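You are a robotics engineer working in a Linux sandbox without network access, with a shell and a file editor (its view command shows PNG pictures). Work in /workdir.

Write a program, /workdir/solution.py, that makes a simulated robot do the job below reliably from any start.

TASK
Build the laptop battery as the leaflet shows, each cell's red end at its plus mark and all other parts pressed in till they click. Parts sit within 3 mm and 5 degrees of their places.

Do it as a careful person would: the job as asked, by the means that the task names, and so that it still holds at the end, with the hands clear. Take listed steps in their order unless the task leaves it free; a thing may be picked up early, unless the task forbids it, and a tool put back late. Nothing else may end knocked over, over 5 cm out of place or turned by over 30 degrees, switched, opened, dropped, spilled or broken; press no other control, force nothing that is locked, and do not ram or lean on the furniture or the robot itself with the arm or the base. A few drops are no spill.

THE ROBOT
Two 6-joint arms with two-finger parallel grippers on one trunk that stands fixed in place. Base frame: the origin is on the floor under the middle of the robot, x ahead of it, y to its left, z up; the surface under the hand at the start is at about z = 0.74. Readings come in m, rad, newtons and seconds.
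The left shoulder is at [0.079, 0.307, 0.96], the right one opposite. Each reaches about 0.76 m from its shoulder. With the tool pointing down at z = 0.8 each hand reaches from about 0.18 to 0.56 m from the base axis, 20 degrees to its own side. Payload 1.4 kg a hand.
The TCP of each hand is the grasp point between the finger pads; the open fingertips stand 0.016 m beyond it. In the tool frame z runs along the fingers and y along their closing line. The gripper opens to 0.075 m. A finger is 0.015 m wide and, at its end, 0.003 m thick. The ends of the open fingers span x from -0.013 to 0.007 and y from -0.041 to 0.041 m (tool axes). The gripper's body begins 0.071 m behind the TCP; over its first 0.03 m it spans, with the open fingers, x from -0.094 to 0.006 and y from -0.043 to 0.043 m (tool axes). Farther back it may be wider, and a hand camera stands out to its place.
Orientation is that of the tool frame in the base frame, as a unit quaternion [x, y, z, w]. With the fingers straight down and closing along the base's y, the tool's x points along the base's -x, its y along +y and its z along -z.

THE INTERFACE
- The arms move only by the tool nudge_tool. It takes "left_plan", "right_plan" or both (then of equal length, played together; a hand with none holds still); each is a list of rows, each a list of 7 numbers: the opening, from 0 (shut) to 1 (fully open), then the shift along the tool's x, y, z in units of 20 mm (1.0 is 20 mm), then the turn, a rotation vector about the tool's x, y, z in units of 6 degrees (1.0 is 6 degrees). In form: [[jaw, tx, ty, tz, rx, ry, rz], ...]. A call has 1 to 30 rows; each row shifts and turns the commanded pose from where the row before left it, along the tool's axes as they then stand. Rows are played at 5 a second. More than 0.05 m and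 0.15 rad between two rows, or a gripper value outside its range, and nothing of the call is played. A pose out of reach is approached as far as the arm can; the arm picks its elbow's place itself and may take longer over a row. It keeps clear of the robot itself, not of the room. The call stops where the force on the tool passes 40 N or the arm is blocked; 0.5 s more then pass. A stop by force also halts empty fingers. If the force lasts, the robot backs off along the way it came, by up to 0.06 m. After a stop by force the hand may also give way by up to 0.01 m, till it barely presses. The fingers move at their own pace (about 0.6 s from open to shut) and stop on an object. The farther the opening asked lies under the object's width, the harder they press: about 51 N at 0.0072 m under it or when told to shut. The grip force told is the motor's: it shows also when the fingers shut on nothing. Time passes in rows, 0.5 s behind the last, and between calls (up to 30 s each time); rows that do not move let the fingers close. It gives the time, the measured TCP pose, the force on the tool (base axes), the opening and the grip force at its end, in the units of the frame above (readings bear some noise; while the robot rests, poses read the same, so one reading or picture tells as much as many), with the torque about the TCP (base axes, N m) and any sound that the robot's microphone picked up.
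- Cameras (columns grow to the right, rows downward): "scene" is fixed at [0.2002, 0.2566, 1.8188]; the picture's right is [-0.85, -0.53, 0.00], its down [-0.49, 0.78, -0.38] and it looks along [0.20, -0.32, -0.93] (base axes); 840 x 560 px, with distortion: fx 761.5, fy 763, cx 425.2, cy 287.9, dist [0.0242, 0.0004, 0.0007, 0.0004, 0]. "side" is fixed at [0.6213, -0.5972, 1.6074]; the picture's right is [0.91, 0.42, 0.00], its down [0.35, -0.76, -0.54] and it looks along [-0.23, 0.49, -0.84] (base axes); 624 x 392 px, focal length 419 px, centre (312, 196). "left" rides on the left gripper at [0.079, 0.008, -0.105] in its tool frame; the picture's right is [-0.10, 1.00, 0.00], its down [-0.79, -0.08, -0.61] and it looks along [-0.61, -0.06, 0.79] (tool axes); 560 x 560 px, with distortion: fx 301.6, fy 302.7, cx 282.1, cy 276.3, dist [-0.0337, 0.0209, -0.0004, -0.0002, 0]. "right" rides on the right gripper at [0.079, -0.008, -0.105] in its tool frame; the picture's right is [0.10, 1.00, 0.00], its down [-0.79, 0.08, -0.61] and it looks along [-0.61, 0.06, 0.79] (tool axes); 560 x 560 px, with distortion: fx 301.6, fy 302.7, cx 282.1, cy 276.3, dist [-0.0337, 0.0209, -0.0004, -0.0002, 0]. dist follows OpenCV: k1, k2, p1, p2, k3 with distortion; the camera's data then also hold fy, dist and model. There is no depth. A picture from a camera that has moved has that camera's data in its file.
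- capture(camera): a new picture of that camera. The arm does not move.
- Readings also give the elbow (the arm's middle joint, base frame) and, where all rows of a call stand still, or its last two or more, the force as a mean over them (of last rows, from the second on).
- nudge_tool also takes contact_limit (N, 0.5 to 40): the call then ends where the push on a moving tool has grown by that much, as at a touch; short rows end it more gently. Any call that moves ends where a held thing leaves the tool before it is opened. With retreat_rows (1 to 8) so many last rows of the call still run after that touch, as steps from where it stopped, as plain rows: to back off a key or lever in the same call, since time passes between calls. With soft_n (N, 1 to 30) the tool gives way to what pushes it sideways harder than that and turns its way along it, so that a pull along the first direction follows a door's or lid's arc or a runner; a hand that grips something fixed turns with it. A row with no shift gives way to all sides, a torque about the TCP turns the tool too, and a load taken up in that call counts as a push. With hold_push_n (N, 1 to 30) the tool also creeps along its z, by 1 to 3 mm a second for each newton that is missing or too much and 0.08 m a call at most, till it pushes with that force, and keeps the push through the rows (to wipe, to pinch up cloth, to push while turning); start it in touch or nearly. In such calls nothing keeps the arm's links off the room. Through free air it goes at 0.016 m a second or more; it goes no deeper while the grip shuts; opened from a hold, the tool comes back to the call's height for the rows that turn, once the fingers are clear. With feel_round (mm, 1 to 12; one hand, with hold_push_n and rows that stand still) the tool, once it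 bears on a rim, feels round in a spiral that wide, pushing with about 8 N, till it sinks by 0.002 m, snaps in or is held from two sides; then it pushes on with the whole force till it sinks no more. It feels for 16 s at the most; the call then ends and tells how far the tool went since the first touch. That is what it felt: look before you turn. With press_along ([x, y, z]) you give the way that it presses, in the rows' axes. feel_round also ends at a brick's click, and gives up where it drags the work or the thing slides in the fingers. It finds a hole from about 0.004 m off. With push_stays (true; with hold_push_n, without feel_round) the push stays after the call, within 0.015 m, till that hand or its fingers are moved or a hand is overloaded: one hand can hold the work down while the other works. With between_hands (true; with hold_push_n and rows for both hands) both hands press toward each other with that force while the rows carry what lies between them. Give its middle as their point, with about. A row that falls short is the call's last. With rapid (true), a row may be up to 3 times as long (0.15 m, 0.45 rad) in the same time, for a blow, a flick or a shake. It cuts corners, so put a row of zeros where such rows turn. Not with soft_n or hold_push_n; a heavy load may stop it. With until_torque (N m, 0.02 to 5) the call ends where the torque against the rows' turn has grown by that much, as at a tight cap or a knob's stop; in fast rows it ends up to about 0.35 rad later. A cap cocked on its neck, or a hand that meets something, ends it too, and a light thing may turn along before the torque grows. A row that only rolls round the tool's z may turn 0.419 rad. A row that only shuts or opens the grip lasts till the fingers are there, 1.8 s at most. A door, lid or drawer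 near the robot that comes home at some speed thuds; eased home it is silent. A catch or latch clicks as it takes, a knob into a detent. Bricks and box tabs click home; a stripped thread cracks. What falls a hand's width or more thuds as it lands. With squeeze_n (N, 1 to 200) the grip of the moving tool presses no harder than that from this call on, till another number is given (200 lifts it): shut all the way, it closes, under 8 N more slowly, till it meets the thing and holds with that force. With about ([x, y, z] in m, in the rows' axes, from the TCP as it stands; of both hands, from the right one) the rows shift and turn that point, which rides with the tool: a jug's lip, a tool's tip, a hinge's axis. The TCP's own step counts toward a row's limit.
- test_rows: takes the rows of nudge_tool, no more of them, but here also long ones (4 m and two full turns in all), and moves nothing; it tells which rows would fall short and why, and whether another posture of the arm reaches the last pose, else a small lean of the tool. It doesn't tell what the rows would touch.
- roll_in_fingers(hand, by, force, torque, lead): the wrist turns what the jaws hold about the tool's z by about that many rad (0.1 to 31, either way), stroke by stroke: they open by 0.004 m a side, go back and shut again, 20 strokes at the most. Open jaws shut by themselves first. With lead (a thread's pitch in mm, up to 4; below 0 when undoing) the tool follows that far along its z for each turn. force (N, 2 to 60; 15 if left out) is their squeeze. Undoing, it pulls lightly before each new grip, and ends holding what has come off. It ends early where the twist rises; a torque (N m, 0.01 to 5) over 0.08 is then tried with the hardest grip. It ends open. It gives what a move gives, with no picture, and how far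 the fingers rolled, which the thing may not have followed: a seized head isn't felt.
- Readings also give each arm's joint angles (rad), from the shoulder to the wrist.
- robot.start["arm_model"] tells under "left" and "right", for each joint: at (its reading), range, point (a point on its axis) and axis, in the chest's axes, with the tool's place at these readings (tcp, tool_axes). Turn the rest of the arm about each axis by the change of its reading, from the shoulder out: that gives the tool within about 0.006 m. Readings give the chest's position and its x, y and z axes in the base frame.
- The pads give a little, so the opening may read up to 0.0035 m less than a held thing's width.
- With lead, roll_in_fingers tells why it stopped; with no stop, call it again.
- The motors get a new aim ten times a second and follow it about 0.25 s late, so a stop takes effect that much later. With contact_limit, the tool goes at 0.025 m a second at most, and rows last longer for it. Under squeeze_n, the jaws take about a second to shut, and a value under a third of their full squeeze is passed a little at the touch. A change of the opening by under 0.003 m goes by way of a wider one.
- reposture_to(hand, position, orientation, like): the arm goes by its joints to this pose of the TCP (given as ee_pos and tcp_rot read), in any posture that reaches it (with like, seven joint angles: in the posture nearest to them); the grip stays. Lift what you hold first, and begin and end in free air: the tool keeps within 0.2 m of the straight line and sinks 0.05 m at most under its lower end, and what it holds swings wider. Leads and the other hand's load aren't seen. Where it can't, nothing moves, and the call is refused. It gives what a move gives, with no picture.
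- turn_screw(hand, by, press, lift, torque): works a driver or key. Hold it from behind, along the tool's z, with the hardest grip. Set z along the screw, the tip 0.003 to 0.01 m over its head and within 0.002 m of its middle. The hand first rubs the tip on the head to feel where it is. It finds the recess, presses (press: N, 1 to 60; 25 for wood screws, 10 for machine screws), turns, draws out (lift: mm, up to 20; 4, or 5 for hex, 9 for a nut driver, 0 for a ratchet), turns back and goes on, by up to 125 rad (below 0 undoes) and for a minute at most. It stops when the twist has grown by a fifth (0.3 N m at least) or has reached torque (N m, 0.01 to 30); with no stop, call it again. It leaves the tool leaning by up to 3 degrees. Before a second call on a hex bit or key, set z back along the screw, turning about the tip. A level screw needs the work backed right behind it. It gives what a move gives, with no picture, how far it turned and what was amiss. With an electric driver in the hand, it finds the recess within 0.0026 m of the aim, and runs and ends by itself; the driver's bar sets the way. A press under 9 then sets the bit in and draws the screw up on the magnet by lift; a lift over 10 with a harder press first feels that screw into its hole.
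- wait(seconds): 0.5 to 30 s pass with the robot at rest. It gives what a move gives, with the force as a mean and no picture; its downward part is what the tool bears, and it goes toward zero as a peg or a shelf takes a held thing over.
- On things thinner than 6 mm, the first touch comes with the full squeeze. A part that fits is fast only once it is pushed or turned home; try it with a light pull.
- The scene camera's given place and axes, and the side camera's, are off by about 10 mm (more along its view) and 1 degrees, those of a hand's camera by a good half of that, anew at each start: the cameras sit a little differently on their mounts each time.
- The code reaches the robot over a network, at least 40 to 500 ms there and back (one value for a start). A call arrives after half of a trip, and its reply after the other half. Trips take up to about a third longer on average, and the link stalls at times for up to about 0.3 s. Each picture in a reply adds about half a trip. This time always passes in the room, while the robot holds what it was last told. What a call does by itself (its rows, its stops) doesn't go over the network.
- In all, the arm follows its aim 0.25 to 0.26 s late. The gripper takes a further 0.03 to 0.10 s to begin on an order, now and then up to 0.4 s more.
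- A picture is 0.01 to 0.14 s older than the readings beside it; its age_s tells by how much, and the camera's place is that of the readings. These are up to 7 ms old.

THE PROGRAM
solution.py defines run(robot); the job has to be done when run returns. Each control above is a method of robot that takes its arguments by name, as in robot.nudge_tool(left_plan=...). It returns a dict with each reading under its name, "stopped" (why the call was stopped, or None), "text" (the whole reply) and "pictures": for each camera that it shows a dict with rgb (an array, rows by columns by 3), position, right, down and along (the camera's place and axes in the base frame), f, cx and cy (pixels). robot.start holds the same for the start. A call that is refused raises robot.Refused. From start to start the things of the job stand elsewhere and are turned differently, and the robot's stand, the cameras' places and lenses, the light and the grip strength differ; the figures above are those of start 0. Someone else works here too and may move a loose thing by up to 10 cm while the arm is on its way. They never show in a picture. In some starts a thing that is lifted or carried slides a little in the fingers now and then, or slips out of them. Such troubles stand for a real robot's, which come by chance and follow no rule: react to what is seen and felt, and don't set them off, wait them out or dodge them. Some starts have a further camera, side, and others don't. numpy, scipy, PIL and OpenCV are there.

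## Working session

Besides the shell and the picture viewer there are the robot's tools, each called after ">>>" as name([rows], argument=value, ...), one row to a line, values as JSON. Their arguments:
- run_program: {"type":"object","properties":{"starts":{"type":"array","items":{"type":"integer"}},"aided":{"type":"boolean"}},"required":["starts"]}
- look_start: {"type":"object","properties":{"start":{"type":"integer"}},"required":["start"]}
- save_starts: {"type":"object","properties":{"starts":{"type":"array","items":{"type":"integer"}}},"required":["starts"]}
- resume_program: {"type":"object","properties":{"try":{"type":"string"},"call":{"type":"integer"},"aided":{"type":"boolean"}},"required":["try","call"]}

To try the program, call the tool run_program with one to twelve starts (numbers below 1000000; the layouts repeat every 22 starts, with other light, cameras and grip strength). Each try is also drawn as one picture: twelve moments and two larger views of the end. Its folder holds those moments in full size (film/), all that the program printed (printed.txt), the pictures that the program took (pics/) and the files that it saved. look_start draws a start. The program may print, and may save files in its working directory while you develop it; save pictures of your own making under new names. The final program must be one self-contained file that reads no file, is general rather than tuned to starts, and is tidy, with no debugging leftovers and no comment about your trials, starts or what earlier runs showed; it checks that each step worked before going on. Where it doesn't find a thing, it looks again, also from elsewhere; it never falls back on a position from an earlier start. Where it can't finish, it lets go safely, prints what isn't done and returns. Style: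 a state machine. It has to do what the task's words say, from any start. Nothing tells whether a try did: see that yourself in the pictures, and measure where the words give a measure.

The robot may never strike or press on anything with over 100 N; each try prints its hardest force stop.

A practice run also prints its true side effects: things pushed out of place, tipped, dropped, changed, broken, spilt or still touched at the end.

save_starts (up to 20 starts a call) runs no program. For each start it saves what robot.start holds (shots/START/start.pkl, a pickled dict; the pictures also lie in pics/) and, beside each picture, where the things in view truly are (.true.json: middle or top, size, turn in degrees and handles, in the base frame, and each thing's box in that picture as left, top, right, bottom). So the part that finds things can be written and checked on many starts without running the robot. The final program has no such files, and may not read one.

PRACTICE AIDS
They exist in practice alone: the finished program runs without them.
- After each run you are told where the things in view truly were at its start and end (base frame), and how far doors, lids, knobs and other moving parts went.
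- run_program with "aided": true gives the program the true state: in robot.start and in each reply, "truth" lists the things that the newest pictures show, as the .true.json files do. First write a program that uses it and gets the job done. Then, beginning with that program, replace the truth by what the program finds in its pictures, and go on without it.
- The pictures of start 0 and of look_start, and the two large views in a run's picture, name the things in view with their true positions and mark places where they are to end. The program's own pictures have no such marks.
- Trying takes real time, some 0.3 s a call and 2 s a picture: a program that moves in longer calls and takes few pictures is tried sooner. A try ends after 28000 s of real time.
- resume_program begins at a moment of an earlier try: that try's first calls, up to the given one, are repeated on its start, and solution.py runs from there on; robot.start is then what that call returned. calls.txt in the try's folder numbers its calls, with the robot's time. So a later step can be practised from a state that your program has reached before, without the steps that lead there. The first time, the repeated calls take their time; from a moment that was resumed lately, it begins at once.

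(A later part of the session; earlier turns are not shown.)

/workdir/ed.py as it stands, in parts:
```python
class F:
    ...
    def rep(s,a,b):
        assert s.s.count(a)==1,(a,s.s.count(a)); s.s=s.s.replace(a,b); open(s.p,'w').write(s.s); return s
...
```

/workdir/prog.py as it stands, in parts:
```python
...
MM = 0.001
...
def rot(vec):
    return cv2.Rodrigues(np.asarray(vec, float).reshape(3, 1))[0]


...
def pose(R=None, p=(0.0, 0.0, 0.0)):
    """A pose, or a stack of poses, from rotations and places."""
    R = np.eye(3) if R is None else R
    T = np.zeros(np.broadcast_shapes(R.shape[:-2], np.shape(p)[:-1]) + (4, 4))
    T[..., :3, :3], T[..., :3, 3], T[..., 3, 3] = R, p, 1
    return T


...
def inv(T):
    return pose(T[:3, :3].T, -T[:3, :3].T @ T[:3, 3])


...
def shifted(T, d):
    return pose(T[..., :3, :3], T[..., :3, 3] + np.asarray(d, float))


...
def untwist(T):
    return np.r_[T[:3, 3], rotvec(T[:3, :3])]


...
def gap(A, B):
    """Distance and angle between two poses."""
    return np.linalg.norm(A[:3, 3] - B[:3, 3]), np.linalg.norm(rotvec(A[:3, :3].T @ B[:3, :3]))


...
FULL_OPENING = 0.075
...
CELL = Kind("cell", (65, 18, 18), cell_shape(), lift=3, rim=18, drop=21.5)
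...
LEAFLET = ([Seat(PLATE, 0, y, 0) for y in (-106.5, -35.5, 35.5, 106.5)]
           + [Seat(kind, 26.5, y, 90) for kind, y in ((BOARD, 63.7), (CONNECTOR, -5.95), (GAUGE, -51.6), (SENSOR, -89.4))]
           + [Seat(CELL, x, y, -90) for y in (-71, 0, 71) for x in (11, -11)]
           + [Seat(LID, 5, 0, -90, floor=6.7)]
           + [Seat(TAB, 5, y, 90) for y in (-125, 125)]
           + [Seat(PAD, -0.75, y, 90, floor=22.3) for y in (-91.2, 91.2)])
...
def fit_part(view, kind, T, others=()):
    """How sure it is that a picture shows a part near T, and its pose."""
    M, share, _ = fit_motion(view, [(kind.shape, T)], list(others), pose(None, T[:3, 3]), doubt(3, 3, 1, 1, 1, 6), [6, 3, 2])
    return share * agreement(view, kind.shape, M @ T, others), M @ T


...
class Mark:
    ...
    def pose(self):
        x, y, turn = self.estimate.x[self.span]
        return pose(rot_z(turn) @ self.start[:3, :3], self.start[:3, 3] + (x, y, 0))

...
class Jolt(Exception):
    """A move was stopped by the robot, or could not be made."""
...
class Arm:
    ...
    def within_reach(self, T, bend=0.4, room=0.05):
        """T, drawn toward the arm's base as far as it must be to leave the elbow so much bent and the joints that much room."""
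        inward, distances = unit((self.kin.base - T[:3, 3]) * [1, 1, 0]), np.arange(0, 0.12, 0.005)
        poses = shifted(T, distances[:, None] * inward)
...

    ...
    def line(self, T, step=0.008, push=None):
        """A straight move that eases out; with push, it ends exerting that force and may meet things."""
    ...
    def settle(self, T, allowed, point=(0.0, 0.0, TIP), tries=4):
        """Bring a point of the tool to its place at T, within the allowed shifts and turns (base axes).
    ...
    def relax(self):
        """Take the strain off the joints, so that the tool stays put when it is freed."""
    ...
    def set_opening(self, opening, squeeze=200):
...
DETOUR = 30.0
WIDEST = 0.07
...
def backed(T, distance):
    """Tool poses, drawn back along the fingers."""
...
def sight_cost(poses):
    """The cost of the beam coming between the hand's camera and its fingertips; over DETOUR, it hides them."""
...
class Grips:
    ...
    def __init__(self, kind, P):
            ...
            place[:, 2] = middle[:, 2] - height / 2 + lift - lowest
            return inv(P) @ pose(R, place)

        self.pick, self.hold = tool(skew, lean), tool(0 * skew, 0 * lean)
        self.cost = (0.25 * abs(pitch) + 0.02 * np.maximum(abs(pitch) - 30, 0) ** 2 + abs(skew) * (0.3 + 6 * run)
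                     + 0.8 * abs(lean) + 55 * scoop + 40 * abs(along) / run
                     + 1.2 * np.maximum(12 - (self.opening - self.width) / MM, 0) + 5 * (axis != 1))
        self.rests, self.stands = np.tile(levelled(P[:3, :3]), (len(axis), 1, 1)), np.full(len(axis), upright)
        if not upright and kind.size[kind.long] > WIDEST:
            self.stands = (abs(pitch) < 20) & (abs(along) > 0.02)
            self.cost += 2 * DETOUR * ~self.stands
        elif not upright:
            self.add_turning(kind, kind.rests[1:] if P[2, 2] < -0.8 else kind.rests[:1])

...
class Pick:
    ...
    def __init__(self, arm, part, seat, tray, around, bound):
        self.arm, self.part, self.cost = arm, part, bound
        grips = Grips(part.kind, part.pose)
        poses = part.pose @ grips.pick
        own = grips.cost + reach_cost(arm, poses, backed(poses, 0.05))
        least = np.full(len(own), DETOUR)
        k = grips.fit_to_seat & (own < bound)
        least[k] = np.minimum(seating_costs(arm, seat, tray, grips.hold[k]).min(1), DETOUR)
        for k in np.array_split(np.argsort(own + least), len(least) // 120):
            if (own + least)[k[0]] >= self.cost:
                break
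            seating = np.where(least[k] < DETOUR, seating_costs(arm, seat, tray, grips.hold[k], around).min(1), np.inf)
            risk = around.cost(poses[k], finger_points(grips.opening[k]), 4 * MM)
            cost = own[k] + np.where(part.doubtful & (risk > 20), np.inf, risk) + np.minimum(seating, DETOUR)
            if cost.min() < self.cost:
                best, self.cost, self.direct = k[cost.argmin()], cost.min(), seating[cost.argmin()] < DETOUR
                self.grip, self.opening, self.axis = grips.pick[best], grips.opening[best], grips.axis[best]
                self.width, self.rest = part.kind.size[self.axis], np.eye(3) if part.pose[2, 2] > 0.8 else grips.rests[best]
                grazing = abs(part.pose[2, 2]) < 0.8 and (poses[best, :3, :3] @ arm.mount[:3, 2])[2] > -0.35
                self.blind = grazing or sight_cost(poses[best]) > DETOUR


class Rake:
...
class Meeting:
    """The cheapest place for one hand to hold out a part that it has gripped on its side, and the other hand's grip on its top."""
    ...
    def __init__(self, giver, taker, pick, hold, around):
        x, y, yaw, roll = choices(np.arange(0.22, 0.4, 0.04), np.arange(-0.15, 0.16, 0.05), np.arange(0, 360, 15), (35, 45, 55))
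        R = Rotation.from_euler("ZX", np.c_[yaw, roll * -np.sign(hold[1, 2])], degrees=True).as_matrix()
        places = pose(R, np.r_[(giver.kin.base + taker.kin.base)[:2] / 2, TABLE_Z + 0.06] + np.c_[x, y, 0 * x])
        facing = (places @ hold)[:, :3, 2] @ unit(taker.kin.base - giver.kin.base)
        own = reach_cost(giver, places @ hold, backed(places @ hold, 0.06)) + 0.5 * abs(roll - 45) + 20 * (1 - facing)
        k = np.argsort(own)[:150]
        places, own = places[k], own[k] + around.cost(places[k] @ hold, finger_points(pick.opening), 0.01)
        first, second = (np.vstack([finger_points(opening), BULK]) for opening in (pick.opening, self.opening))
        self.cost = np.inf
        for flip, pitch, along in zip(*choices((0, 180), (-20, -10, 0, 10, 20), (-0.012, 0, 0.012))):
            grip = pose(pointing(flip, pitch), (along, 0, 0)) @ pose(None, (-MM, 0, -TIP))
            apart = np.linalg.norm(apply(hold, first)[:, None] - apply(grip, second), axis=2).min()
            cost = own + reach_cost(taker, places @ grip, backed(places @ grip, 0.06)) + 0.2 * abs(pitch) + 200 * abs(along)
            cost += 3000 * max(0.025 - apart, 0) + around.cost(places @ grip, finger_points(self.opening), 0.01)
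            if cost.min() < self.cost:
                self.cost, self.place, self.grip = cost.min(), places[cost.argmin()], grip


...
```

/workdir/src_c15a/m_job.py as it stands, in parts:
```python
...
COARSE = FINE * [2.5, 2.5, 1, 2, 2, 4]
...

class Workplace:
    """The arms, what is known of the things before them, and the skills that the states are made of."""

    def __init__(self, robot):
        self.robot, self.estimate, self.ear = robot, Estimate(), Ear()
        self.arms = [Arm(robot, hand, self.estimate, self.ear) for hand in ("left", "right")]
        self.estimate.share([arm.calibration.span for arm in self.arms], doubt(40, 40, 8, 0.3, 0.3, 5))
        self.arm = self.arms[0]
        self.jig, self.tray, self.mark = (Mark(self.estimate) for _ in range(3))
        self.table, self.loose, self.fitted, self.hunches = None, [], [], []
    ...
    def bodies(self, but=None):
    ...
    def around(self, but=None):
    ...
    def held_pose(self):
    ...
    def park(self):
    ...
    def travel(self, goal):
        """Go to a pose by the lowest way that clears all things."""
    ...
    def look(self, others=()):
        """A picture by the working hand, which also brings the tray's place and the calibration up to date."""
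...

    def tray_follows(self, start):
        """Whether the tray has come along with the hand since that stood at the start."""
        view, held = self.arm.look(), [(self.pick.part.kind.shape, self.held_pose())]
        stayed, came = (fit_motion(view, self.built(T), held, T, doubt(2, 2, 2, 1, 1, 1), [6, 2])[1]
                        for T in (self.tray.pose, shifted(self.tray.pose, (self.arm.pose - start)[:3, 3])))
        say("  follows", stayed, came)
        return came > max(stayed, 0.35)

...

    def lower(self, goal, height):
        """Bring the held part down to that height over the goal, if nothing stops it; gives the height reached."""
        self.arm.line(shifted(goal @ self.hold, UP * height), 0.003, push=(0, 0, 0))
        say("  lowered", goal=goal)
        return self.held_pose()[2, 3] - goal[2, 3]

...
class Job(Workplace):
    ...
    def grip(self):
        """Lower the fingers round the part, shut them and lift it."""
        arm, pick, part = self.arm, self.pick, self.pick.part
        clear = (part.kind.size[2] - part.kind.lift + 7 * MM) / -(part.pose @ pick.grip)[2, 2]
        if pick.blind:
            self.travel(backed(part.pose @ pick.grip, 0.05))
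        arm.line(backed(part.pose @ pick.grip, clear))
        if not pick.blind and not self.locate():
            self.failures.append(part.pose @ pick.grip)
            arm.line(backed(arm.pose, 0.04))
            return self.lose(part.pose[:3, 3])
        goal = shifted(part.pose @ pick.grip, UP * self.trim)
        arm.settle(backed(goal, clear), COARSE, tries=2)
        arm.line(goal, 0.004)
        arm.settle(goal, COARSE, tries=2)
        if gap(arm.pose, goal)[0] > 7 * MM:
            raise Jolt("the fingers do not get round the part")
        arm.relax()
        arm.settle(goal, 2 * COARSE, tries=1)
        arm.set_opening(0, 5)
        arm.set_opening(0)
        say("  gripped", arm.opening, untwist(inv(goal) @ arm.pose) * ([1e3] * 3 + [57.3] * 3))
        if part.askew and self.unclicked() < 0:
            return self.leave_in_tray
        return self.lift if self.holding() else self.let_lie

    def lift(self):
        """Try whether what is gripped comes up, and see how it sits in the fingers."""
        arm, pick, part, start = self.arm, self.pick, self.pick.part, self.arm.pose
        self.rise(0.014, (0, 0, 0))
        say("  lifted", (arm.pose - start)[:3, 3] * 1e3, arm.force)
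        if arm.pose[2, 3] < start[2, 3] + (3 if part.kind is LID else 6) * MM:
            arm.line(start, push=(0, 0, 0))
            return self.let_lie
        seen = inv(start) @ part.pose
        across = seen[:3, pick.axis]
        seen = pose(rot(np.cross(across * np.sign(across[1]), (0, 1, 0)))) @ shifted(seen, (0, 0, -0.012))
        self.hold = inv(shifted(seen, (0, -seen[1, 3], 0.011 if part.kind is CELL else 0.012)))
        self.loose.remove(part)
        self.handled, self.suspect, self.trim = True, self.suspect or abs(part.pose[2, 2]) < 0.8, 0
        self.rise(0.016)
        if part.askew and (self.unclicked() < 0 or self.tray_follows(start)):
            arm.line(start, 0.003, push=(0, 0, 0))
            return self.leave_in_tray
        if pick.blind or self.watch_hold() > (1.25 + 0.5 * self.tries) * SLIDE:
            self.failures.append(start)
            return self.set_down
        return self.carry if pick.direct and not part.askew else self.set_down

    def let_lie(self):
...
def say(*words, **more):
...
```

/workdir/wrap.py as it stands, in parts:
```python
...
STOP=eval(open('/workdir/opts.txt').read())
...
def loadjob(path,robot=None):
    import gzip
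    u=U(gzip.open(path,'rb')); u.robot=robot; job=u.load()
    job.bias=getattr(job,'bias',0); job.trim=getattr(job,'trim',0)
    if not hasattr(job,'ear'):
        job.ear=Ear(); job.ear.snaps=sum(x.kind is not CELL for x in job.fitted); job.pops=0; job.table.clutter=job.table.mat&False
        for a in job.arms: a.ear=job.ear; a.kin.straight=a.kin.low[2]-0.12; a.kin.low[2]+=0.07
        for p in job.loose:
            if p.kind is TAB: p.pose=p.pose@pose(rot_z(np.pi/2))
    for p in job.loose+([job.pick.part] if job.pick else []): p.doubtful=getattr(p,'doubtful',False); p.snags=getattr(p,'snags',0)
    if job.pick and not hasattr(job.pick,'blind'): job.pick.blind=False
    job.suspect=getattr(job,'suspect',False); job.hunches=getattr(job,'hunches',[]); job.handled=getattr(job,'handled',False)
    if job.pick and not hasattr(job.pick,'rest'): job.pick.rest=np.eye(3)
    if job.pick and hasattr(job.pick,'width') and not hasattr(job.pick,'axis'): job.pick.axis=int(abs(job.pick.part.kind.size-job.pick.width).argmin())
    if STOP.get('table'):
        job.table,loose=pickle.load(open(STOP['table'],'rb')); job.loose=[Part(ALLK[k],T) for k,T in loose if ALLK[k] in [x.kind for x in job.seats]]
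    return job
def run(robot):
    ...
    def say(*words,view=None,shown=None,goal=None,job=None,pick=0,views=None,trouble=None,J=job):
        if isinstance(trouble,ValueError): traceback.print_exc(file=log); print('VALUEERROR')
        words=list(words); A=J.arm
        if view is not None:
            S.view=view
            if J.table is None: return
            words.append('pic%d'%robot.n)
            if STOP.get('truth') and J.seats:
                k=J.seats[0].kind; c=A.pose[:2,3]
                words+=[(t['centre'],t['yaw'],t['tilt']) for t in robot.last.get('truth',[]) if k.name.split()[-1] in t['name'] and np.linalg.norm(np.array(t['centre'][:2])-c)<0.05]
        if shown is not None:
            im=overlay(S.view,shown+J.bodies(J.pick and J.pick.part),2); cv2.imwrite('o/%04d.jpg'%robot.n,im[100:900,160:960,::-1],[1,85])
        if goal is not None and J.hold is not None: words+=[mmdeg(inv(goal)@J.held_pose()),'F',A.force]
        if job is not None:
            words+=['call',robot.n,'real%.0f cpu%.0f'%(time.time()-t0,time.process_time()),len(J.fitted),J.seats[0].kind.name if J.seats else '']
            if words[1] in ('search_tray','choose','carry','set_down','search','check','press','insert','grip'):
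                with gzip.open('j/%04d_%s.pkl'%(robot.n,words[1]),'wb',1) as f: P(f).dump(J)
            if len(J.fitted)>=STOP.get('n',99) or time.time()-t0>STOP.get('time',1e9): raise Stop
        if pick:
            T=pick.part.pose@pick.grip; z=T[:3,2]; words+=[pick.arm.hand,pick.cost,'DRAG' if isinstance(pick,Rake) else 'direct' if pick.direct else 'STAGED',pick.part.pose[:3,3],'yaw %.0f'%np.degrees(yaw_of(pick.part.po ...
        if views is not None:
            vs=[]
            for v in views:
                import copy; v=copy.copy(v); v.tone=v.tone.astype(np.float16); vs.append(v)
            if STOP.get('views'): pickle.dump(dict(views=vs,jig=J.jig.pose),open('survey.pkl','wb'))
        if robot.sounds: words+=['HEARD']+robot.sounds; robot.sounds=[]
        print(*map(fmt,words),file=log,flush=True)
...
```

```bash
cd /workdir && python - <<'E'
from ed import F
k=F('k_plan')
k.rep("(-0.012, 0, 0.012))):","(-0.024, -0.012, 0, 0.012, 0.024))):")
j=F('m_job')
j.rep('''        seen = inv(start) @ part.pose
        across = seen[:3, pick.axis]
        seen = pose(rot(np.cross(across * np.sign(across[1]), (0, 1, 0)))) @ shifted(seen, (0, 0, -0.012))
        self.hold = inv(shifted(seen, (0, -seen[1, 3], 0.011 if part.kind is CELL else 0.012)))
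''','''        self.hold = in_fingers(part.kind, inv(start) @ part.pose, pick.axis)
''')
j.rep('''class Workplace:
''','''def in_fingers(kind, seen, axis):
    """The tool's pose in a part's frame once the fingers have shut across an axis of it, from its pose in the tool's frame before."""
    across = seen[:3, axis]
    seen = pose(rot(np.cross(across * np.sign(across[1]), (0, 1, 0)))) @ shifted(seen, (0, 0, -0.012))
    return inv(shifted(seen, (0, -seen[1, 3], 0.011 if kind is CELL else 0.012)))


class Workplace:
''')
j.rep('''        return self.carry if pick.direct and not part.askew else self.set_down
''','''        if pick.passing:
            return self.hand_over
        return self.carry if pick.direct and not part.askew else self.set_down

    def hand_over(self):
        """Stand up a part that is too long to be gripped by its ends: the other hand takes it by its top, if that is toward it."""
        pick, kind, giver, hold = self.pick, self.pick.part.kind, self.arm, self.hold
        taker = self.arms[giver is self.arms[0]]
        meeting = Meeting(giver, taker, pick, hold, self.around())
        say("  meeting", meeting.cost)
        self.tries += 3
        if meeting.cost > 3 * DETOUR or self.tries > 40:
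            return self.set_down
        self.travel(meeting.place @ hold)
        P, taken = self.held_pose(), False
        self.arm, self.hold, taker.jaw = taker, None, meeting.opening / FULL_OPENING
        try:
            if self.shows_top(kind, P, meeting.grip):
                self.shut_at(P @ meeting.grip)
                taken = 0.4 * kind.size[1] < taker.opening < kind.size[1] + 2 * MM
            else:
                hold, pick.rest = inv(kind.flip) @ hold, pick.rest @ kind.flip[:3, :3]
        finally:
            if taken:
                hold = in_fingers(kind, inv(taker.pose) @ P, 1)
                pick.arm, pick.width, pick.rest, giver, taker = taker, kind.size[1], np.eye(3), taker, giver
            self.withdraw(taker)
            self.arm, self.hold = giver, hold
        return self.set_down if taken else self.hand_over
''')
j.rep('''        arm.line(goal, 0.004)
        arm.settle(goal, COARSE, tries=2)
        if gap(arm.pose, goal)[0] > 7 * MM:
            raise Jolt("the fingers do not get round the part")
        arm.relax()
        arm.settle(goal, 2 * COARSE, tries=1)
        arm.set_opening(0, 5)
        arm.set_opening(0)
        say("  gripped", arm.opening, untwist(inv(goal) @ arm.pose) * ([1e3] * 3 + [57.3] * 3))
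''','''        self.shut_at(goal)
''')
j.rep('''    def lower(self, goal, height):
''','''    def shut_at(self, goal):
        """Bring the open fingers round a part and shut them, gently at first."""
        arm = self.arm
        arm.line(goal, 0.004)
        arm.settle(goal, COARSE, tries=2)
        if gap(arm.pose, goal)[0] > 7 * MM:
            raise Jolt("the fingers do not get round the part")
        arm.relax()
        arm.settle(goal, 2 * COARSE, tries=1)
        arm.set_opening(0, 5)
        arm.set_opening(0)
        say("  gripped", arm.opening, untwist(inv(goal) @ arm.pose) * ([1e3] * 3 + [57.3] * 3))

    def withdraw(self, arm):
        """Open a hand that is beside the other one, draw it back along its fingers and park it."""
        self.arm = arm
        arm.set_opening(0.035)
        arm.line(arm.within_reach(backed(arm.pose, 0.09)))
        self.park()

    def lower(self, goal, height):
''')
j.rep('''    def tray_follows(self, start):
''','''    def shows_top(self, kind, P, grip):
        """Come up to a part that the other hand holds at P; whether the face toward the fingers looks like its top."""
        self.travel(self.arm.within_reach(backed(P @ grip, 0.1)))
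        self.arm.line(backed(P @ grip, 0.03))
        view = self.look([(kind.shape, P)])
        upright, turned = (fit_part(view, kind, U, self.bodies())[0] for U in (P, P @ kind.flip))
        say("  top", upright, turned, shown=[(kind.shape, P)])
        return upright > turned

    def tray_follows(self, start):
''')
k.rep('''                self.blind = grazing or sight_cost(poses[best]) > DETOUR
''','''                self.blind = grazing or sight_cost(poses[best]) > DETOUR
                self.passing = grips.passing[best]
''')
k.rep('''        if not upright and kind.size[kind.long] > WIDEST:
            self.stands = (abs(pitch) < 20) & (abs(along) > 0.02)
            self.cost += 2 * DETOUR * ~self.stands
''','''        self.passing = (abs(pitch) < 20) & (abs(along) > 0.02) & lying
        if not upright and kind.size[kind.long] > WIDEST:
            self.stands = self.passing
            self.cost += 2 * DETOUR * ~self.stands
''')
s=open('wrap.py').read()
s=s.replace("""        if job is not None:
            words+=""","""        if job is not None:
            if STOP.get('first') and words[1]=='choose' and len(J.seats)==len(LEAFLET): J.seats=J.seats[STOP['first']:]
            words+=""")
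s=s.replace("    job.suspect=getattr","    job.troubles=(Jolt,getattr(robot,'Refused',Jolt),ValueError)\n    if job.pick: job.pick.passing=getattr(job.pick,'passing',False)\n    job.suspect=getattr")
open('wrap.py','w').write(s)
E
grep -n "class Rec" -A25 dev.py | head -50; sed -n '/def lift/,/def hand_over/p' src/m_job.py
```

```text
46:class Rec:
47-    "records all replies for offline replay"
48-    def __init__(s,robot): s._r=robot; s.start=robot.start; s.Refused=robot.Refused; s.f=open('rec.pkl','wb'); s.n=0; s.sounds=[]; s.last=robot.start; s._put('start',{},robot.start)
49-    def _put(s,name,kw,r):
50-        r=dict(r)
51-        if r.get('pictures'): r['pictures']={k:{**p,'rgb':cv2.imencode('.jpg',np.ascontiguousarray(p['rgb']),[1,95])[1]} for k,p in r['pictures'].items()}
52-        pickle.dump((name,kw,r),s.f); s.f.flush()
53-    def __getattr__(s,name):
54-        def call(**kw):
55-            r=getattr(s._r,name)(**kw); s.n+=1; s._put(name,kw,r); s.last=r; s.sounds+=[r['heard']] if r.get('heard') else []; return r
56-        return call
57-def records(run):
58-    import glob
59-    f=open(glob.glob('/workdir/runs/%s*/rec.pkl'%run)[0],'rb')
60-    while True:
61-        try: name,kw,r=pickle.load(f)
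62-        except (EOFError,pickle.UnpicklingError): return
63-        if r.get('pictures'): r['pictures']={k:{**p,'rgb':cv2.imdecode(p['rgb'],1)} for k,p in r['pictures'].items()}
64-        yield name,kw,r
65-def mmdeg(T): return (untwist(T)*[1000,1000,1000,57.3,57.3,57.3]).round(2)
66-def survey(s):
67-    import glob
68-    d=pickle.load(open(sorted(glob.glob('/workdir/runs/*_start%d/survey.pkl'%s))[-1],'rb'))
69-    for v in d['views']:
70-        if v.tone is None: v.tone=np.sqrt(v.rgb.astype(np.float32)+4); del v.rgb
71-        v.plain=None; v.tone=v.tone.astype(np.float32); v.median=cv2.medianBlur(cv2.resize(np.uint8(np.minimum(v.tone*14,255)),None,fx=.25,fy=.25,interpolation=cv2.INTER_AREA),19)/np.float32(14)
    def lift(self):
        """Try whether what is gripped comes up, and see how it sits in the fingers."""
        arm, pick, part, start = self.arm, self.pick, self.pick.part, self.arm.pose
        self.rise(0.014, (0, 0, 0))
        say("  lifted", (arm.pose - start)[:3, 3] * 1e3, arm.force)
        if arm.pose[2, 3] < start[2, 3] + (3 if part.kind is LID else 6) * MM:
            arm.line(start, push=(0, 0, 0))
            return self.let_lie
        self.hold = in_fingers(part.kind, inv(start) @ part.pose, pick.axis)
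        self.loose.remove(part)
        self.handled, self.suspect, self.trim = True, self.suspect or abs(part.pose[2, 2]) < 0.8, 0
        self.rise(0.016)
        if part.askew and (self.unclicked() < 0 or self.tray_follows(start)):
            arm.line(start, 0.003, push=(0, 0, 0))
            return self.leave_in_tray
        if pick.blind or self.watch_hold() > (1.25 + 0.5 * self.tries) * SLIDE:
            self.failures.append(start)
            return self.set_down
        if pick.passing:
            return self.hand_over
        return self.carry if pick.direct and not part.askew else self.set_down

    def hand_over(self):
```

```bash
cd /workdir && python - <<'E'
from ed import F
k=F('k_plan')
k.rep('''        self.passing = (abs(pitch) < 20) & (abs(along) > 0.02) & lying
        if not upright and kind.size[kind.long] > WIDEST:
''','''        too_long = lying and not kind.directed and kind.size[kind.long] > WIDEST
        self.passing = too_long & (abs(pitch) < 20) & (abs(along) > 0.02)
        if too_long:
''')
k.rep("""    Some serve to stand a toppled part up (stands); by the others it can only be moved as it lies.
    Those that lean far""","""    Some serve to stand a toppled part up (stands), a long one by passing it to the other hand; by the others it can
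    only be moved as it lies. Those that lean far""")
k.rep("    opening = 0.026\n","    opening = 0.028\n")
F('m_job').rep("        arm.set_opening(0.035)\n","        arm.set_opening(Meeting.opening)\n")
E
sed -n '/^class Grips/,/PITCHES/p' src/k_plan.py; python build.py; python t60.py | cut -c1-200; cp sol_wrap.py solution.py; echo "dict(truth=1,time=900,first=4,n=1,drop=['prot'])" > opts.txt
```

```text
class Grips:
    """The ways to grip a part: the tool's pose in the part's frame before (pick) and after (hold) the fingers shut.

    Some serve to stand a toppled part up (stands), a long one by passing it to the other hand; by the others it can
    only be moved as it lies. Those that lean far scoop up a thin part at the end of the arm's reach."""

    PITCHES, SCOOPS = np.r_[np.arange(-54, 55, 6), -51, 51], (-51, -46, -41, 41, 46, 51)
053_start88 [ 0.5  -0.29] right pick 49 sign -1 along -28 meet 45 [0.36 0.15 0.8 ] yaw 165 zA [ 0.18  0.68 -0.71] zB [ 0.16 -0.73 -0.66] alongB 24 0.3 0.4
053_start88 [ 0.5  -0.29] right pick 49 sign 1 along -28 meet 19 [ 0.32 -0.    0.8 ] yaw 0 zA [ 0.    0.71 -0.71] zB [-0.34 -0.66 -0.66] alongB 24 0.3 0.4
053_start90 [0.29 0.11] left pick 49 sign 1 along -28 meet 9 [ 0.36 -0.15  0.8 ] yaw 15 zA [ 0.18 -0.68 -0.71] zB [-0.18  0.68 -0.71] alongB 12 0.3 0.4
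053_start90 [0.29 0.11] right pick 49 sign 1 along -28 meet 9 [ 0.36 -0.15  0.8 ] yaw -165 zA [-0.18  0.68 -0.71] zB [ 0.18 -0.68 -0.71] alongB 12 0.3 0.4
053_start90 [0.29 0.11] left pick 49 sign -1 along 28 meet 19 [ 0.32 -0.    0.8 ] yaw 180 zA [-0.   -0.71 -0.71] zB [-0.34  0.66 -0.66] alongB -24 0.3 0.4
053_start90 [0.29 0.11] right pick 49 sign -1 along 28 meet 33 [0.36 0.15 0.8 ] yaw -60 zA [ 0.61  0.35 -0.71] zB [-0.4  -0.63 -0.66] alongB -24 0.3 0.4
053_start93 [ 0.46 -0.29] right pick 49 sign -1 along -28 meet 45 [0.32 0.15 0.8 ] yaw 165 zA [ 0.18  0.68 -0.71] zB [ 0.16 -0.73 -0.66] alongB 24 0.3 0.4
053_start93 [ 0.46 -0.29] right pick 49 sign 1 along 28 meet 9 [ 0.36 -0.1   0.8 ] yaw 15 zA [-0.18  0.68 -0.71] zB [ 0.18 -0.68 -0.71] alongB -12 0.3 0.4
053_start98 [ 0.25 -0.1 ] left pick 50 sign 1 along -28 meet 9 [ 0.4  -0.15  0.8 ] yaw 15 zA [ 0.18 -0.68 -0.71] zB [-0.18  0.68 -0.71] alongB 12 0.2 0.4
053_start98 [ 0.25 -0.1 ] right pick 49 sign 1 along -28 meet 9 [ 0.36 -0.15  0.8 ] yaw -165 zA [-0.18  0.68 -0.71] zB [ 0.18 -0.68 -0.71] alongB 12 0.3 0.4
053_start98 [ 0.25 -0.1 ] left pick 50 sign -1 along -28 meet 9 [0.36 0.15 0.8 ] yaw 165 zA [-0.18 -0.68 -0.71] zB [ 0.18  0.68 -0.71] alongB 12 0.2 0.4
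053_start98 [ 0.25 -0.1 ] right pick 49 sign -1 along -28 meet 9 [0.36 0.1  0.8 ] yaw -15 zA [ 0.18  0.68 -0.71] zB [-0.18 -0.68 -0.71] alongB 12 0.3 0.4
053_start101 [ 0.38 -0.26] left pick 152 sign 1 along -28 meet 10 [ 0.4  -0.15  0.8 ] yaw 15 zA [ 0.57 -0.6  -0.56] zB [-0.18  0.68 -0.71] alongB 12 0.3 0.4
053_start101 [ 0.38 -0.26] right pick 70 sign -1 along -28 meet 13 [0.44 0.15 0.8 ] yaw 150 zA [ 0.1   0.79 -0.61] zB [-0.04 -0.75 -0.66] alongB 24 0.9 0.4
053_start101 [ 0.38 -0.26] left pick 152 sign -1 along -28 meet 13 [ 0.32 -0.    0.8 ] yaw -150 zA [-0.06 -0.69 -0.72] zB [-0.2   0.69 -0.7 ] alongB 24 0.3 0.4
053_start101 [ 0.38 -0.26] right pick 70 sign 1 along -28 meet 11 [0.32 0.05 0.8 ] yaw 30 zA [-0.04  0.68 -0.73] zB [ 0.35 -0.61 -0.71] alongB 24 0.9 0.4
```

>>> run_program(starts=[88,90,93,98,101,117], aided=true)

```text
start 88: the program ran to its end; ended at 450 s after 202 calls; force stops 0; side effects: none; picture: runs/055_start88/film.png
truly, at the start (base frame, m): green cell middle [0.304, 0.064, 0.749], turned 171.0 degrees; green cell middle [0.314, -0.044, 0.749], turned -85.0 degrees; green cell middle [0.434, 0.125, 0.753], turned -90.0 degrees; green cell middle [0.476, 0.125, 0.753], turned -90.0 degrees; green cell middle [0.518, 0.125, 0.753], turned -90.0 degrees; green cell middle [0.683, 0.191, 0.749], turned 89.0 degrees; orange contact plate middle [0.373, -0.202, 0.749], turned 42.0 degrees; orange contact plate middle [0.392, -0.037, 0.749], turned 162.0 degrees; orange contact plate middle [0.542, -0.192, 0.749], turned 68.0 degrees; orange contact plate middle [0.317, -0.175, 0.749], turned 106.0 degrees; green protection board middle [0.506, -0.289, 0.748], turned 63.0 degrees; white connector block middle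 [0.528, -0.008, 0.749], turned -97.0 degrees; blue charge gauge middle [0.392, -0.277, 0.748], turned -4.0 degrees; yellow heat sensor middle [0.507, 0.188, 0.748], turned -55.0 degrees; black battery lid middle [0.594, -0.05, 0.749], turned -87.0 degrees; red locking tab middle [0.287, -0.219, 0.748], turned 129.0 degrees
truly, at the end (base frame, m): green cell middle [0.304, 0.064, 0.749], turned 171.0 degrees; green cell middle [0.314, -0.044, 0.749], turned -85.0 degrees; green cell middle [0.434, 0.125, 0.753], turned -90.0 degrees; green cell middle [0.476, 0.125, 0.753], turned -90.0 degrees; green cell middle [0.518, 0.125, 0.753], turned -90.0 degrees; green cell middle [0.683, 0.191, 0.749], turned 89.0 degrees; orange contact plate middle [0.373, -0.202, 0.749], turned 42.0 degrees; orange contact plate middle [0.392, -0.037, 0.749], turned 162.0 degrees; orange contact plate middle [0.542, -0.192, 0.749], turned 68.0 degrees; orange contact plate middle [0.317, -0.175, 0.749], turned 106.0 degrees; green protection board middle [0.481, -0.037, 0.757], turned 90.0 degrees; white connector block middle [0.528, -0.008, 0.749], turned -97.0 degrees; blue charge gauge middle [0.392, -0.277, 0.748], turned -4.0 degrees; yellow heat sensor middle [0.507, 0.188, 0.748], turned -55.0 degrees; black battery lid middle [0.594, -0.05, 0.749], turned -87.0 degrees; red locking tab middle [0.287, -0.219, 0.748], turned 129.0 degrees
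dev stop
fitted 1 calls 202 real 425

start 90: the program ran to its end; ended at 462 s after 201 calls; force stops 0; side effects: none; picture: runs/055_start90/film.png
truly, at the start (base frame, m): green cell middle [0.251, 0.184, 0.749], turned -176.0 degrees; green cell middle [0.298, 0.257, 0.753], turned -75.0 degrees; green cell middle [0.364, 0.33, 0.749], turned 180.0 degrees; green cell middle [0.428, 0.185, 0.753], turned 119.0 degrees; green cell middle [0.544, 0.179, 0.749], turned 174.0 degrees; green cell middle [0.613, 0.24, 0.749], turned 138.0 degrees; orange contact plate middle [0.539, -0.177, 0.753], turned -76.0 degrees; orange contact plate middle [0.416, -0.23, 0.749], turned 74.0 degrees; orange contact plate middle [0.31, -0.042, 0.749], turned -10.0 degrees; orange contact plate middle [0.338, -0.144, 0.749], turned 159.0 degrees; green protection board middle [0.3, 0.106, 0.748], turned -47.0 degrees; white connector block middle [0.257, -0.063, 0.749], turned 170.0 degrees; blue charge gauge middle [0.242, 0.081, 0.748], turned 101.0 degrees; yellow heat sensor middle [0.382, 0.157, 0.748], turned 158.0 degrees; black battery lid middle [0.57, 0.021, 0.749], turned -89.0 degrees; red locking tab middle [0.261, -0.117, 0.748], turned 97.0 degrees
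truly, at the end (base frame, m): green cell middle [0.251, 0.184, 0.749], turned -176.0 degrees; green cell middle [0.298, 0.257, 0.753], turned -75.0 degrees; green cell middle [0.364, 0.33, 0.749], turned 180.0 degrees; green cell middle [0.428, 0.185, 0.753], turned 119.0 degrees; green cell middle [0.544, 0.179, 0.749], turned 174.0 degrees; green cell middle [0.613, 0.24, 0.749], turned 138.0 degrees; orange contact plate middle [0.539, -0.177, 0.753], turned -76.0 degrees; orange contact plate middle [0.416, -0.23, 0.749], turned 74.0 degrees; orange contact plate middle [0.31, -0.042, 0.749], turned -10.0 degrees; green protection board middle [0.431, 0.064, 0.757], turned 89.0 degrees; white connector block middle [0.257, -0.063, 0.749], turned 170.0 degrees; blue charge gauge middle [0.242, 0.081, 0.748], turned 101.0 degrees; yellow heat sensor middle [0.382, 0.157, 0.748], turned 158.0 degrees; black battery lid middle [0.57, 0.021, 0.749], turned -89.0 degrees; red locking tab middle [0.261, -0.117, 0.748], turned 97.0 degrees; grey rubber foot middle [0.417, -0.19, 0.744], turned 140.0 degrees
dev stop
fitted 1 calls 201 real 409

start 93: the program ran to its end; ended at 463 s after 218 calls; force stops 0; side effects: none; picture: runs/055_start93/film.png
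truly, at the start (base frame, m): green cell middle [0.374, 0.241, 0.749], turned 39.0 degrees; green cell middle [0.442, 0.175, 0.753], turned -90.0 degrees; green cell middle [0.484, 0.175, 0.753], turned -90.0 degrees; green cell middle [0.526, 0.175, 0.753], turned -90.0 degrees; green cell middle [0.592, 0.144, 0.753], turned -123.0 degrees; green cell middle [0.695, 0.224, 0.749], turned 2.0 degrees; orange contact plate middle [0.551, -0.25, 0.749], turned -176.0 degrees; orange contact plate middle [0.559, -0.303, 0.749], turned -101.0 degrees; orange contact plate middle [0.36, -0.265, 0.749], turned 178.0 degrees; orange contact plate middle [0.695, -0.187, 0.749], turned 179.0 degrees; green protection board middle [0.472, -0.3, 0.748], turned 60.0 degrees; white connector block middle [0.416, -0.014, 0.749], turned 71.0 degrees; blue charge gauge middle [0.715, -0.287, 0.748], turned -21.0 degrees; yellow heat sensor middle [0.325, -0.141, 0.748], turned 105.0 degrees; black battery lid middle [0.63, -0.015, 0.749], turned -90.0 degrees; red locking tab middle [0.572, -0.103, 0.748], turned 152.0 degrees
truly, at the end (base frame, m): green cell middle [0.374, 0.241, 0.749], turned 39.0 degrees; green cell middle [0.442, 0.175, 0.753], turned -90.0 degrees; green cell middle [0.484, 0.175, 0.753], turned -90.0 degrees; green cell middle [0.526, 0.175, 0.753], turned -90.0 degrees; green cell middle [0.592, 0.144, 0.753], turned -123.0 degrees; green cell middle [0.695, 0.224, 0.749], turned 2.0 degrees; orange contact plate middle [0.551, -0.25, 0.749], turned -176.0 degrees; orange contact plate middle [0.559, -0.303, 0.749], turned -101.0 degrees; orange contact plate middle [0.36, -0.265, 0.749], turned 178.0 degrees; orange contact plate middle [0.695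, -0.187, 0.749], turned 179.0 degrees; green protection board middle [0.532, 0.014, 0.757], turned 90.0 degrees; white connector block middle [0.416, -0.014, 0.749], turned 71.0 degrees; blue charge gauge middle [0.715, -0.287, 0.748], turned -21.0 degrees; yellow heat sensor middle [0.325, -0.141, 0.748], turned 105.0 degrees; black battery lid middle [0.63, -0.015, 0.749], turned -90.0 degrees; red locking tab middle [0.572, -0.103, 0.748], turned 152.0 degrees
dev stop
fitted 1 calls 218 real 436

start 98: the program ran to its end; ended at 414 s after 186 calls; force stops 0; side effects: none; picture: runs/055_start98/film.png
truly, at the start (base frame, m): green cell middle [0.218, 0.112, 0.749], turned -120.0 degrees; green cell middle [0.283, 0.319, 0.752], turned -107.0 degrees; green cell middle [0.334, 0.275, 0.753], turned -90.0 degrees; green cell middle [0.386, 0.234, 0.752], turned 118.0 degrees; green cell middle [0.521, 0.323, 0.749], turned 15.0 degrees; green cell middle [0.513, 0.251, 0.749], turned 79.0 degrees; orange contact plate middle [0.543, 0.182, 0.749], turned 169.0 degrees; orange contact plate middle [0.234, -0.021, 0.749], turned 119.0 degrees; orange contact plate middle [0.592, -0.181, 0.749], turned -82.0 degrees; orange contact plate middle [0.536, -0.149, 0.749], turned 154.0 degrees; green protection board middle [0.253, -0.091, 0.748], turned 145.0 degrees; white connector block middle [0.211, 0.052, 0.749], turned -158.0 degrees; blue charge gauge middle [0.349, -0.14, 0.748], turned -94.0 degrees; yellow heat sensor middle [0.183, -0.055, 0.748], turned 99.0 degrees; black battery lid middle [0.469, 0.07, 0.749], turned -91.0 degrees; red locking tab middle [0.299, -0.175, 0.748], turned 150.0 degrees
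truly, at the end (base frame, m): green cell middle [0.218, 0.112, 0.749], turned -120.0 degrees; green cell middle [0.283, 0.319, 0.752], turned -107.0 degrees; green cell middle [0.334, 0.275, 0.753], turned -90.0 degrees; green cell middle [0.386, 0.234, 0.752], turned 118.0 degrees; green cell middle [0.521, 0.323, 0.749], turned 15.0 degrees; green cell middle [0.513, 0.251, 0.749], turned 79.0 degrees; orange contact plate middle [0.543, 0.182, 0.749], turned 169.0 degrees; orange contact plate middle [0.234, -0.021, 0.749], turned 119.0 degrees; orange contact plate middle [0.592, -0.181, 0.749], turned -82.0 degrees; orange contact plate middle [0.536, -0.149, 0.749], turned 154.0 degrees; green protection board middle [0.381, 0.114, 0.757], turned -90.0 degrees; white connector block middle [0.211, 0.052, 0.749], turned -158.0 degrees; blue charge gauge middle [0.349, -0.14, 0.748], turned -94.0 degrees; yellow heat sensor middle [0.183, -0.055, 0.748], turned 99.0 degrees; black battery lid middle [0.469, 0.07, 0.749], turned -91.0 degrees; red locking tab middle [0.299, -0.175, 0.748], turned 150.0 degrees
dev stop
fitted 1 calls 186 real 391

start 101: the program ran to its end; ended at 375 s after 193 calls; force stops 0; side effects: none; picture: runs/055_start101/film.png
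truly, at the start (base frame, m): green cell middle [0.348, 0.312, 0.749], turned 111.0 degrees; green cell middle [0.412, 0.226, 0.752], turned -66.0 degrees; green cell middle [0.459, 0.34, 0.749], turned 165.0 degrees; green cell middle [0.474, 0.239, 0.752], turned -66.0 degrees; green cell middle [0.568, 0.275, 0.753], turned -90.0 degrees; green cell middle [0.63, 0.346, 0.749], turned -21.0 degrees; orange contact plate middle [0.361, -0.126, 0.749], turned -91.0 degrees; orange contact plate middle [0.747, -0.208, 0.749], turned 18.0 degrees; orange contact plate middle [0.473, -0.133, 0.749], turned 105.0 degrees; orange contact plate middle [0.569, -0.006, 0.749], turned 137.0 degrees; green protection board middle [0.358, -0.247, 0.748], turned -2.0 degrees; white connector block middle [0.429, 0.014, 0.749], turned 73.0 degrees; blue charge gauge middle [0.523, -0.136, 0.748], turned 60.0 degrees; yellow heat sensor middle [0.333, 0.011, 0.748], turned 55.0 degrees; black battery lid middle [0.648, 0.096, 0.749], turned -82.0 degrees; red locking tab middle [0.477, -0.17, 0.748], turned 53.0 degrees
truly, at the end (base frame, m): green cell middle [0.348, 0.312, 0.749], turned 111.0 degrees; green cell middle [0.412, 0.226, 0.752], turned -66.0 degrees; green cell middle [0.459, 0.34, 0.749], turned 165.0 degrees; green cell middle [0.474, 0.239, 0.752], turned -66.0 degrees; green cell middle [0.568, 0.275, 0.753], turned -90.0 degrees; green cell middle [0.63, 0.346, 0.749], turned -21.0 degrees; orange contact plate middle [0.361, -0.126, 0.749], turned -91.0 degrees; orange contact plate middle [0.747, -0.208, 0.749], turned 18.0 degrees; orange contact plate middle [0.473, -0.133, 0.749], turned 105.0 degrees; orange contact plate middle [0.569, -0.006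, 0.749], turned 137.0 degrees; green protection board middle [0.531, 0.114, 0.757], turned 90.0 degrees; white connector block middle [0.429, 0.014, 0.749], turned 73.0 degrees; blue charge gauge middle [0.523, -0.136, 0.748], turned 60.0 degrees; yellow heat sensor middle [0.333, 0.011, 0.748], turned 55.0 degrees; black battery lid middle [0.648, 0.096, 0.749], turned -82.0 degrees; red locking tab middle [0.477, -0.17, 0.748], turned 53.0 degrees
dev stop
fitted 1 calls 193 real 375

start 117: the program ran to its end; ended at 347 s after 178 calls; force stops 0; side effects: none; picture: runs/055_start117/film.png
truly, at the start (base frame, m): green cell middle [0.354, 0.132, 0.751], turned -153.0 degrees; green cell middle [0.435, 0.196, 0.749], turned 144.0 degrees; green cell middle [0.484, 0.125, 0.753], turned -90.0 degrees; green cell middle [0.526, 0.125, 0.753], turned -90.0 degrees; green cell middle [0.517, 0.191, 0.749], turned 177.0 degrees; green cell middle [0.568, 0.13, 0.753], turned -90.0 degrees; orange contact plate middle [0.352, -0.346, 0.749], turned 133.0 degrees; orange contact plate middle [0.385, -0.158, 0.749], turned 18.0 degrees; orange contact plate middle [0.448, -0.017, 0.749], turned 151.0 degrees; orange contact plate middle [0.765, -0.336, 0.749], turned 15.0 degrees; green protection board middle [0.344, -0.022, 0.748], turned 88.0 degrees; white connector block middle [0.441, -0.278, 0.749], turned -127.0 degrees; blue charge gauge middle [0.341, -0.277, 0.748], turned 85.0 degrees; yellow heat sensor middle [0.377, 0.073, 0.748], turned 51.0 degrees; black battery lid middle [0.63, -0.065, 0.749], turned -90.0 degrees; red locking tab middle [0.505, -0.306, 0.748], turned 38.0 degrees
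truly, at the end (base frame, m): green cell middle [0.354, 0.132, 0.751], turned -153.0 degrees; green cell middle [0.435, 0.196, 0.749], turned 144.0 degrees; green cell middle [0.484, 0.125, 0.753], turned -90.0 degrees; green cell middle [0.526, 0.125, 0.753], turned -90.0 degrees; green cell middle [0.517, 0.191, 0.749], turned 177.0 degrees; green cell middle [0.568, 0.13, 0.753], turned -90.0 degrees; orange contact plate middle [0.352, -0.346, 0.749], turned 133.0 degrees; orange contact plate middle [0.385, -0.158, 0.749], turned 18.0 degrees; orange contact plate middle [0.448, -0.017, 0.749], turned 151.0 degrees; orange contact plate middle [0.765, -0.336, 0.749], turned 15.0 degrees; green protection board middle [0.532, -0.036, 0.757], turned -90.0 degrees; white connector block middle [0.441, -0.278, 0.749], turned -127.0 degrees; blue charge gauge middle [0.341, -0.277, 0.748], turned 85.0 degrees; yellow heat sensor middle [0.377, 0.073, 0.748], turned 51.0 degrees; black battery lid middle [0.63, -0.065, 0.749], turned -90.0 degrees; red locking tab middle [0.505, -0.306, 0.748], turned 38.0 degrees
dev stop
fitted 1 calls 178 real 348
```

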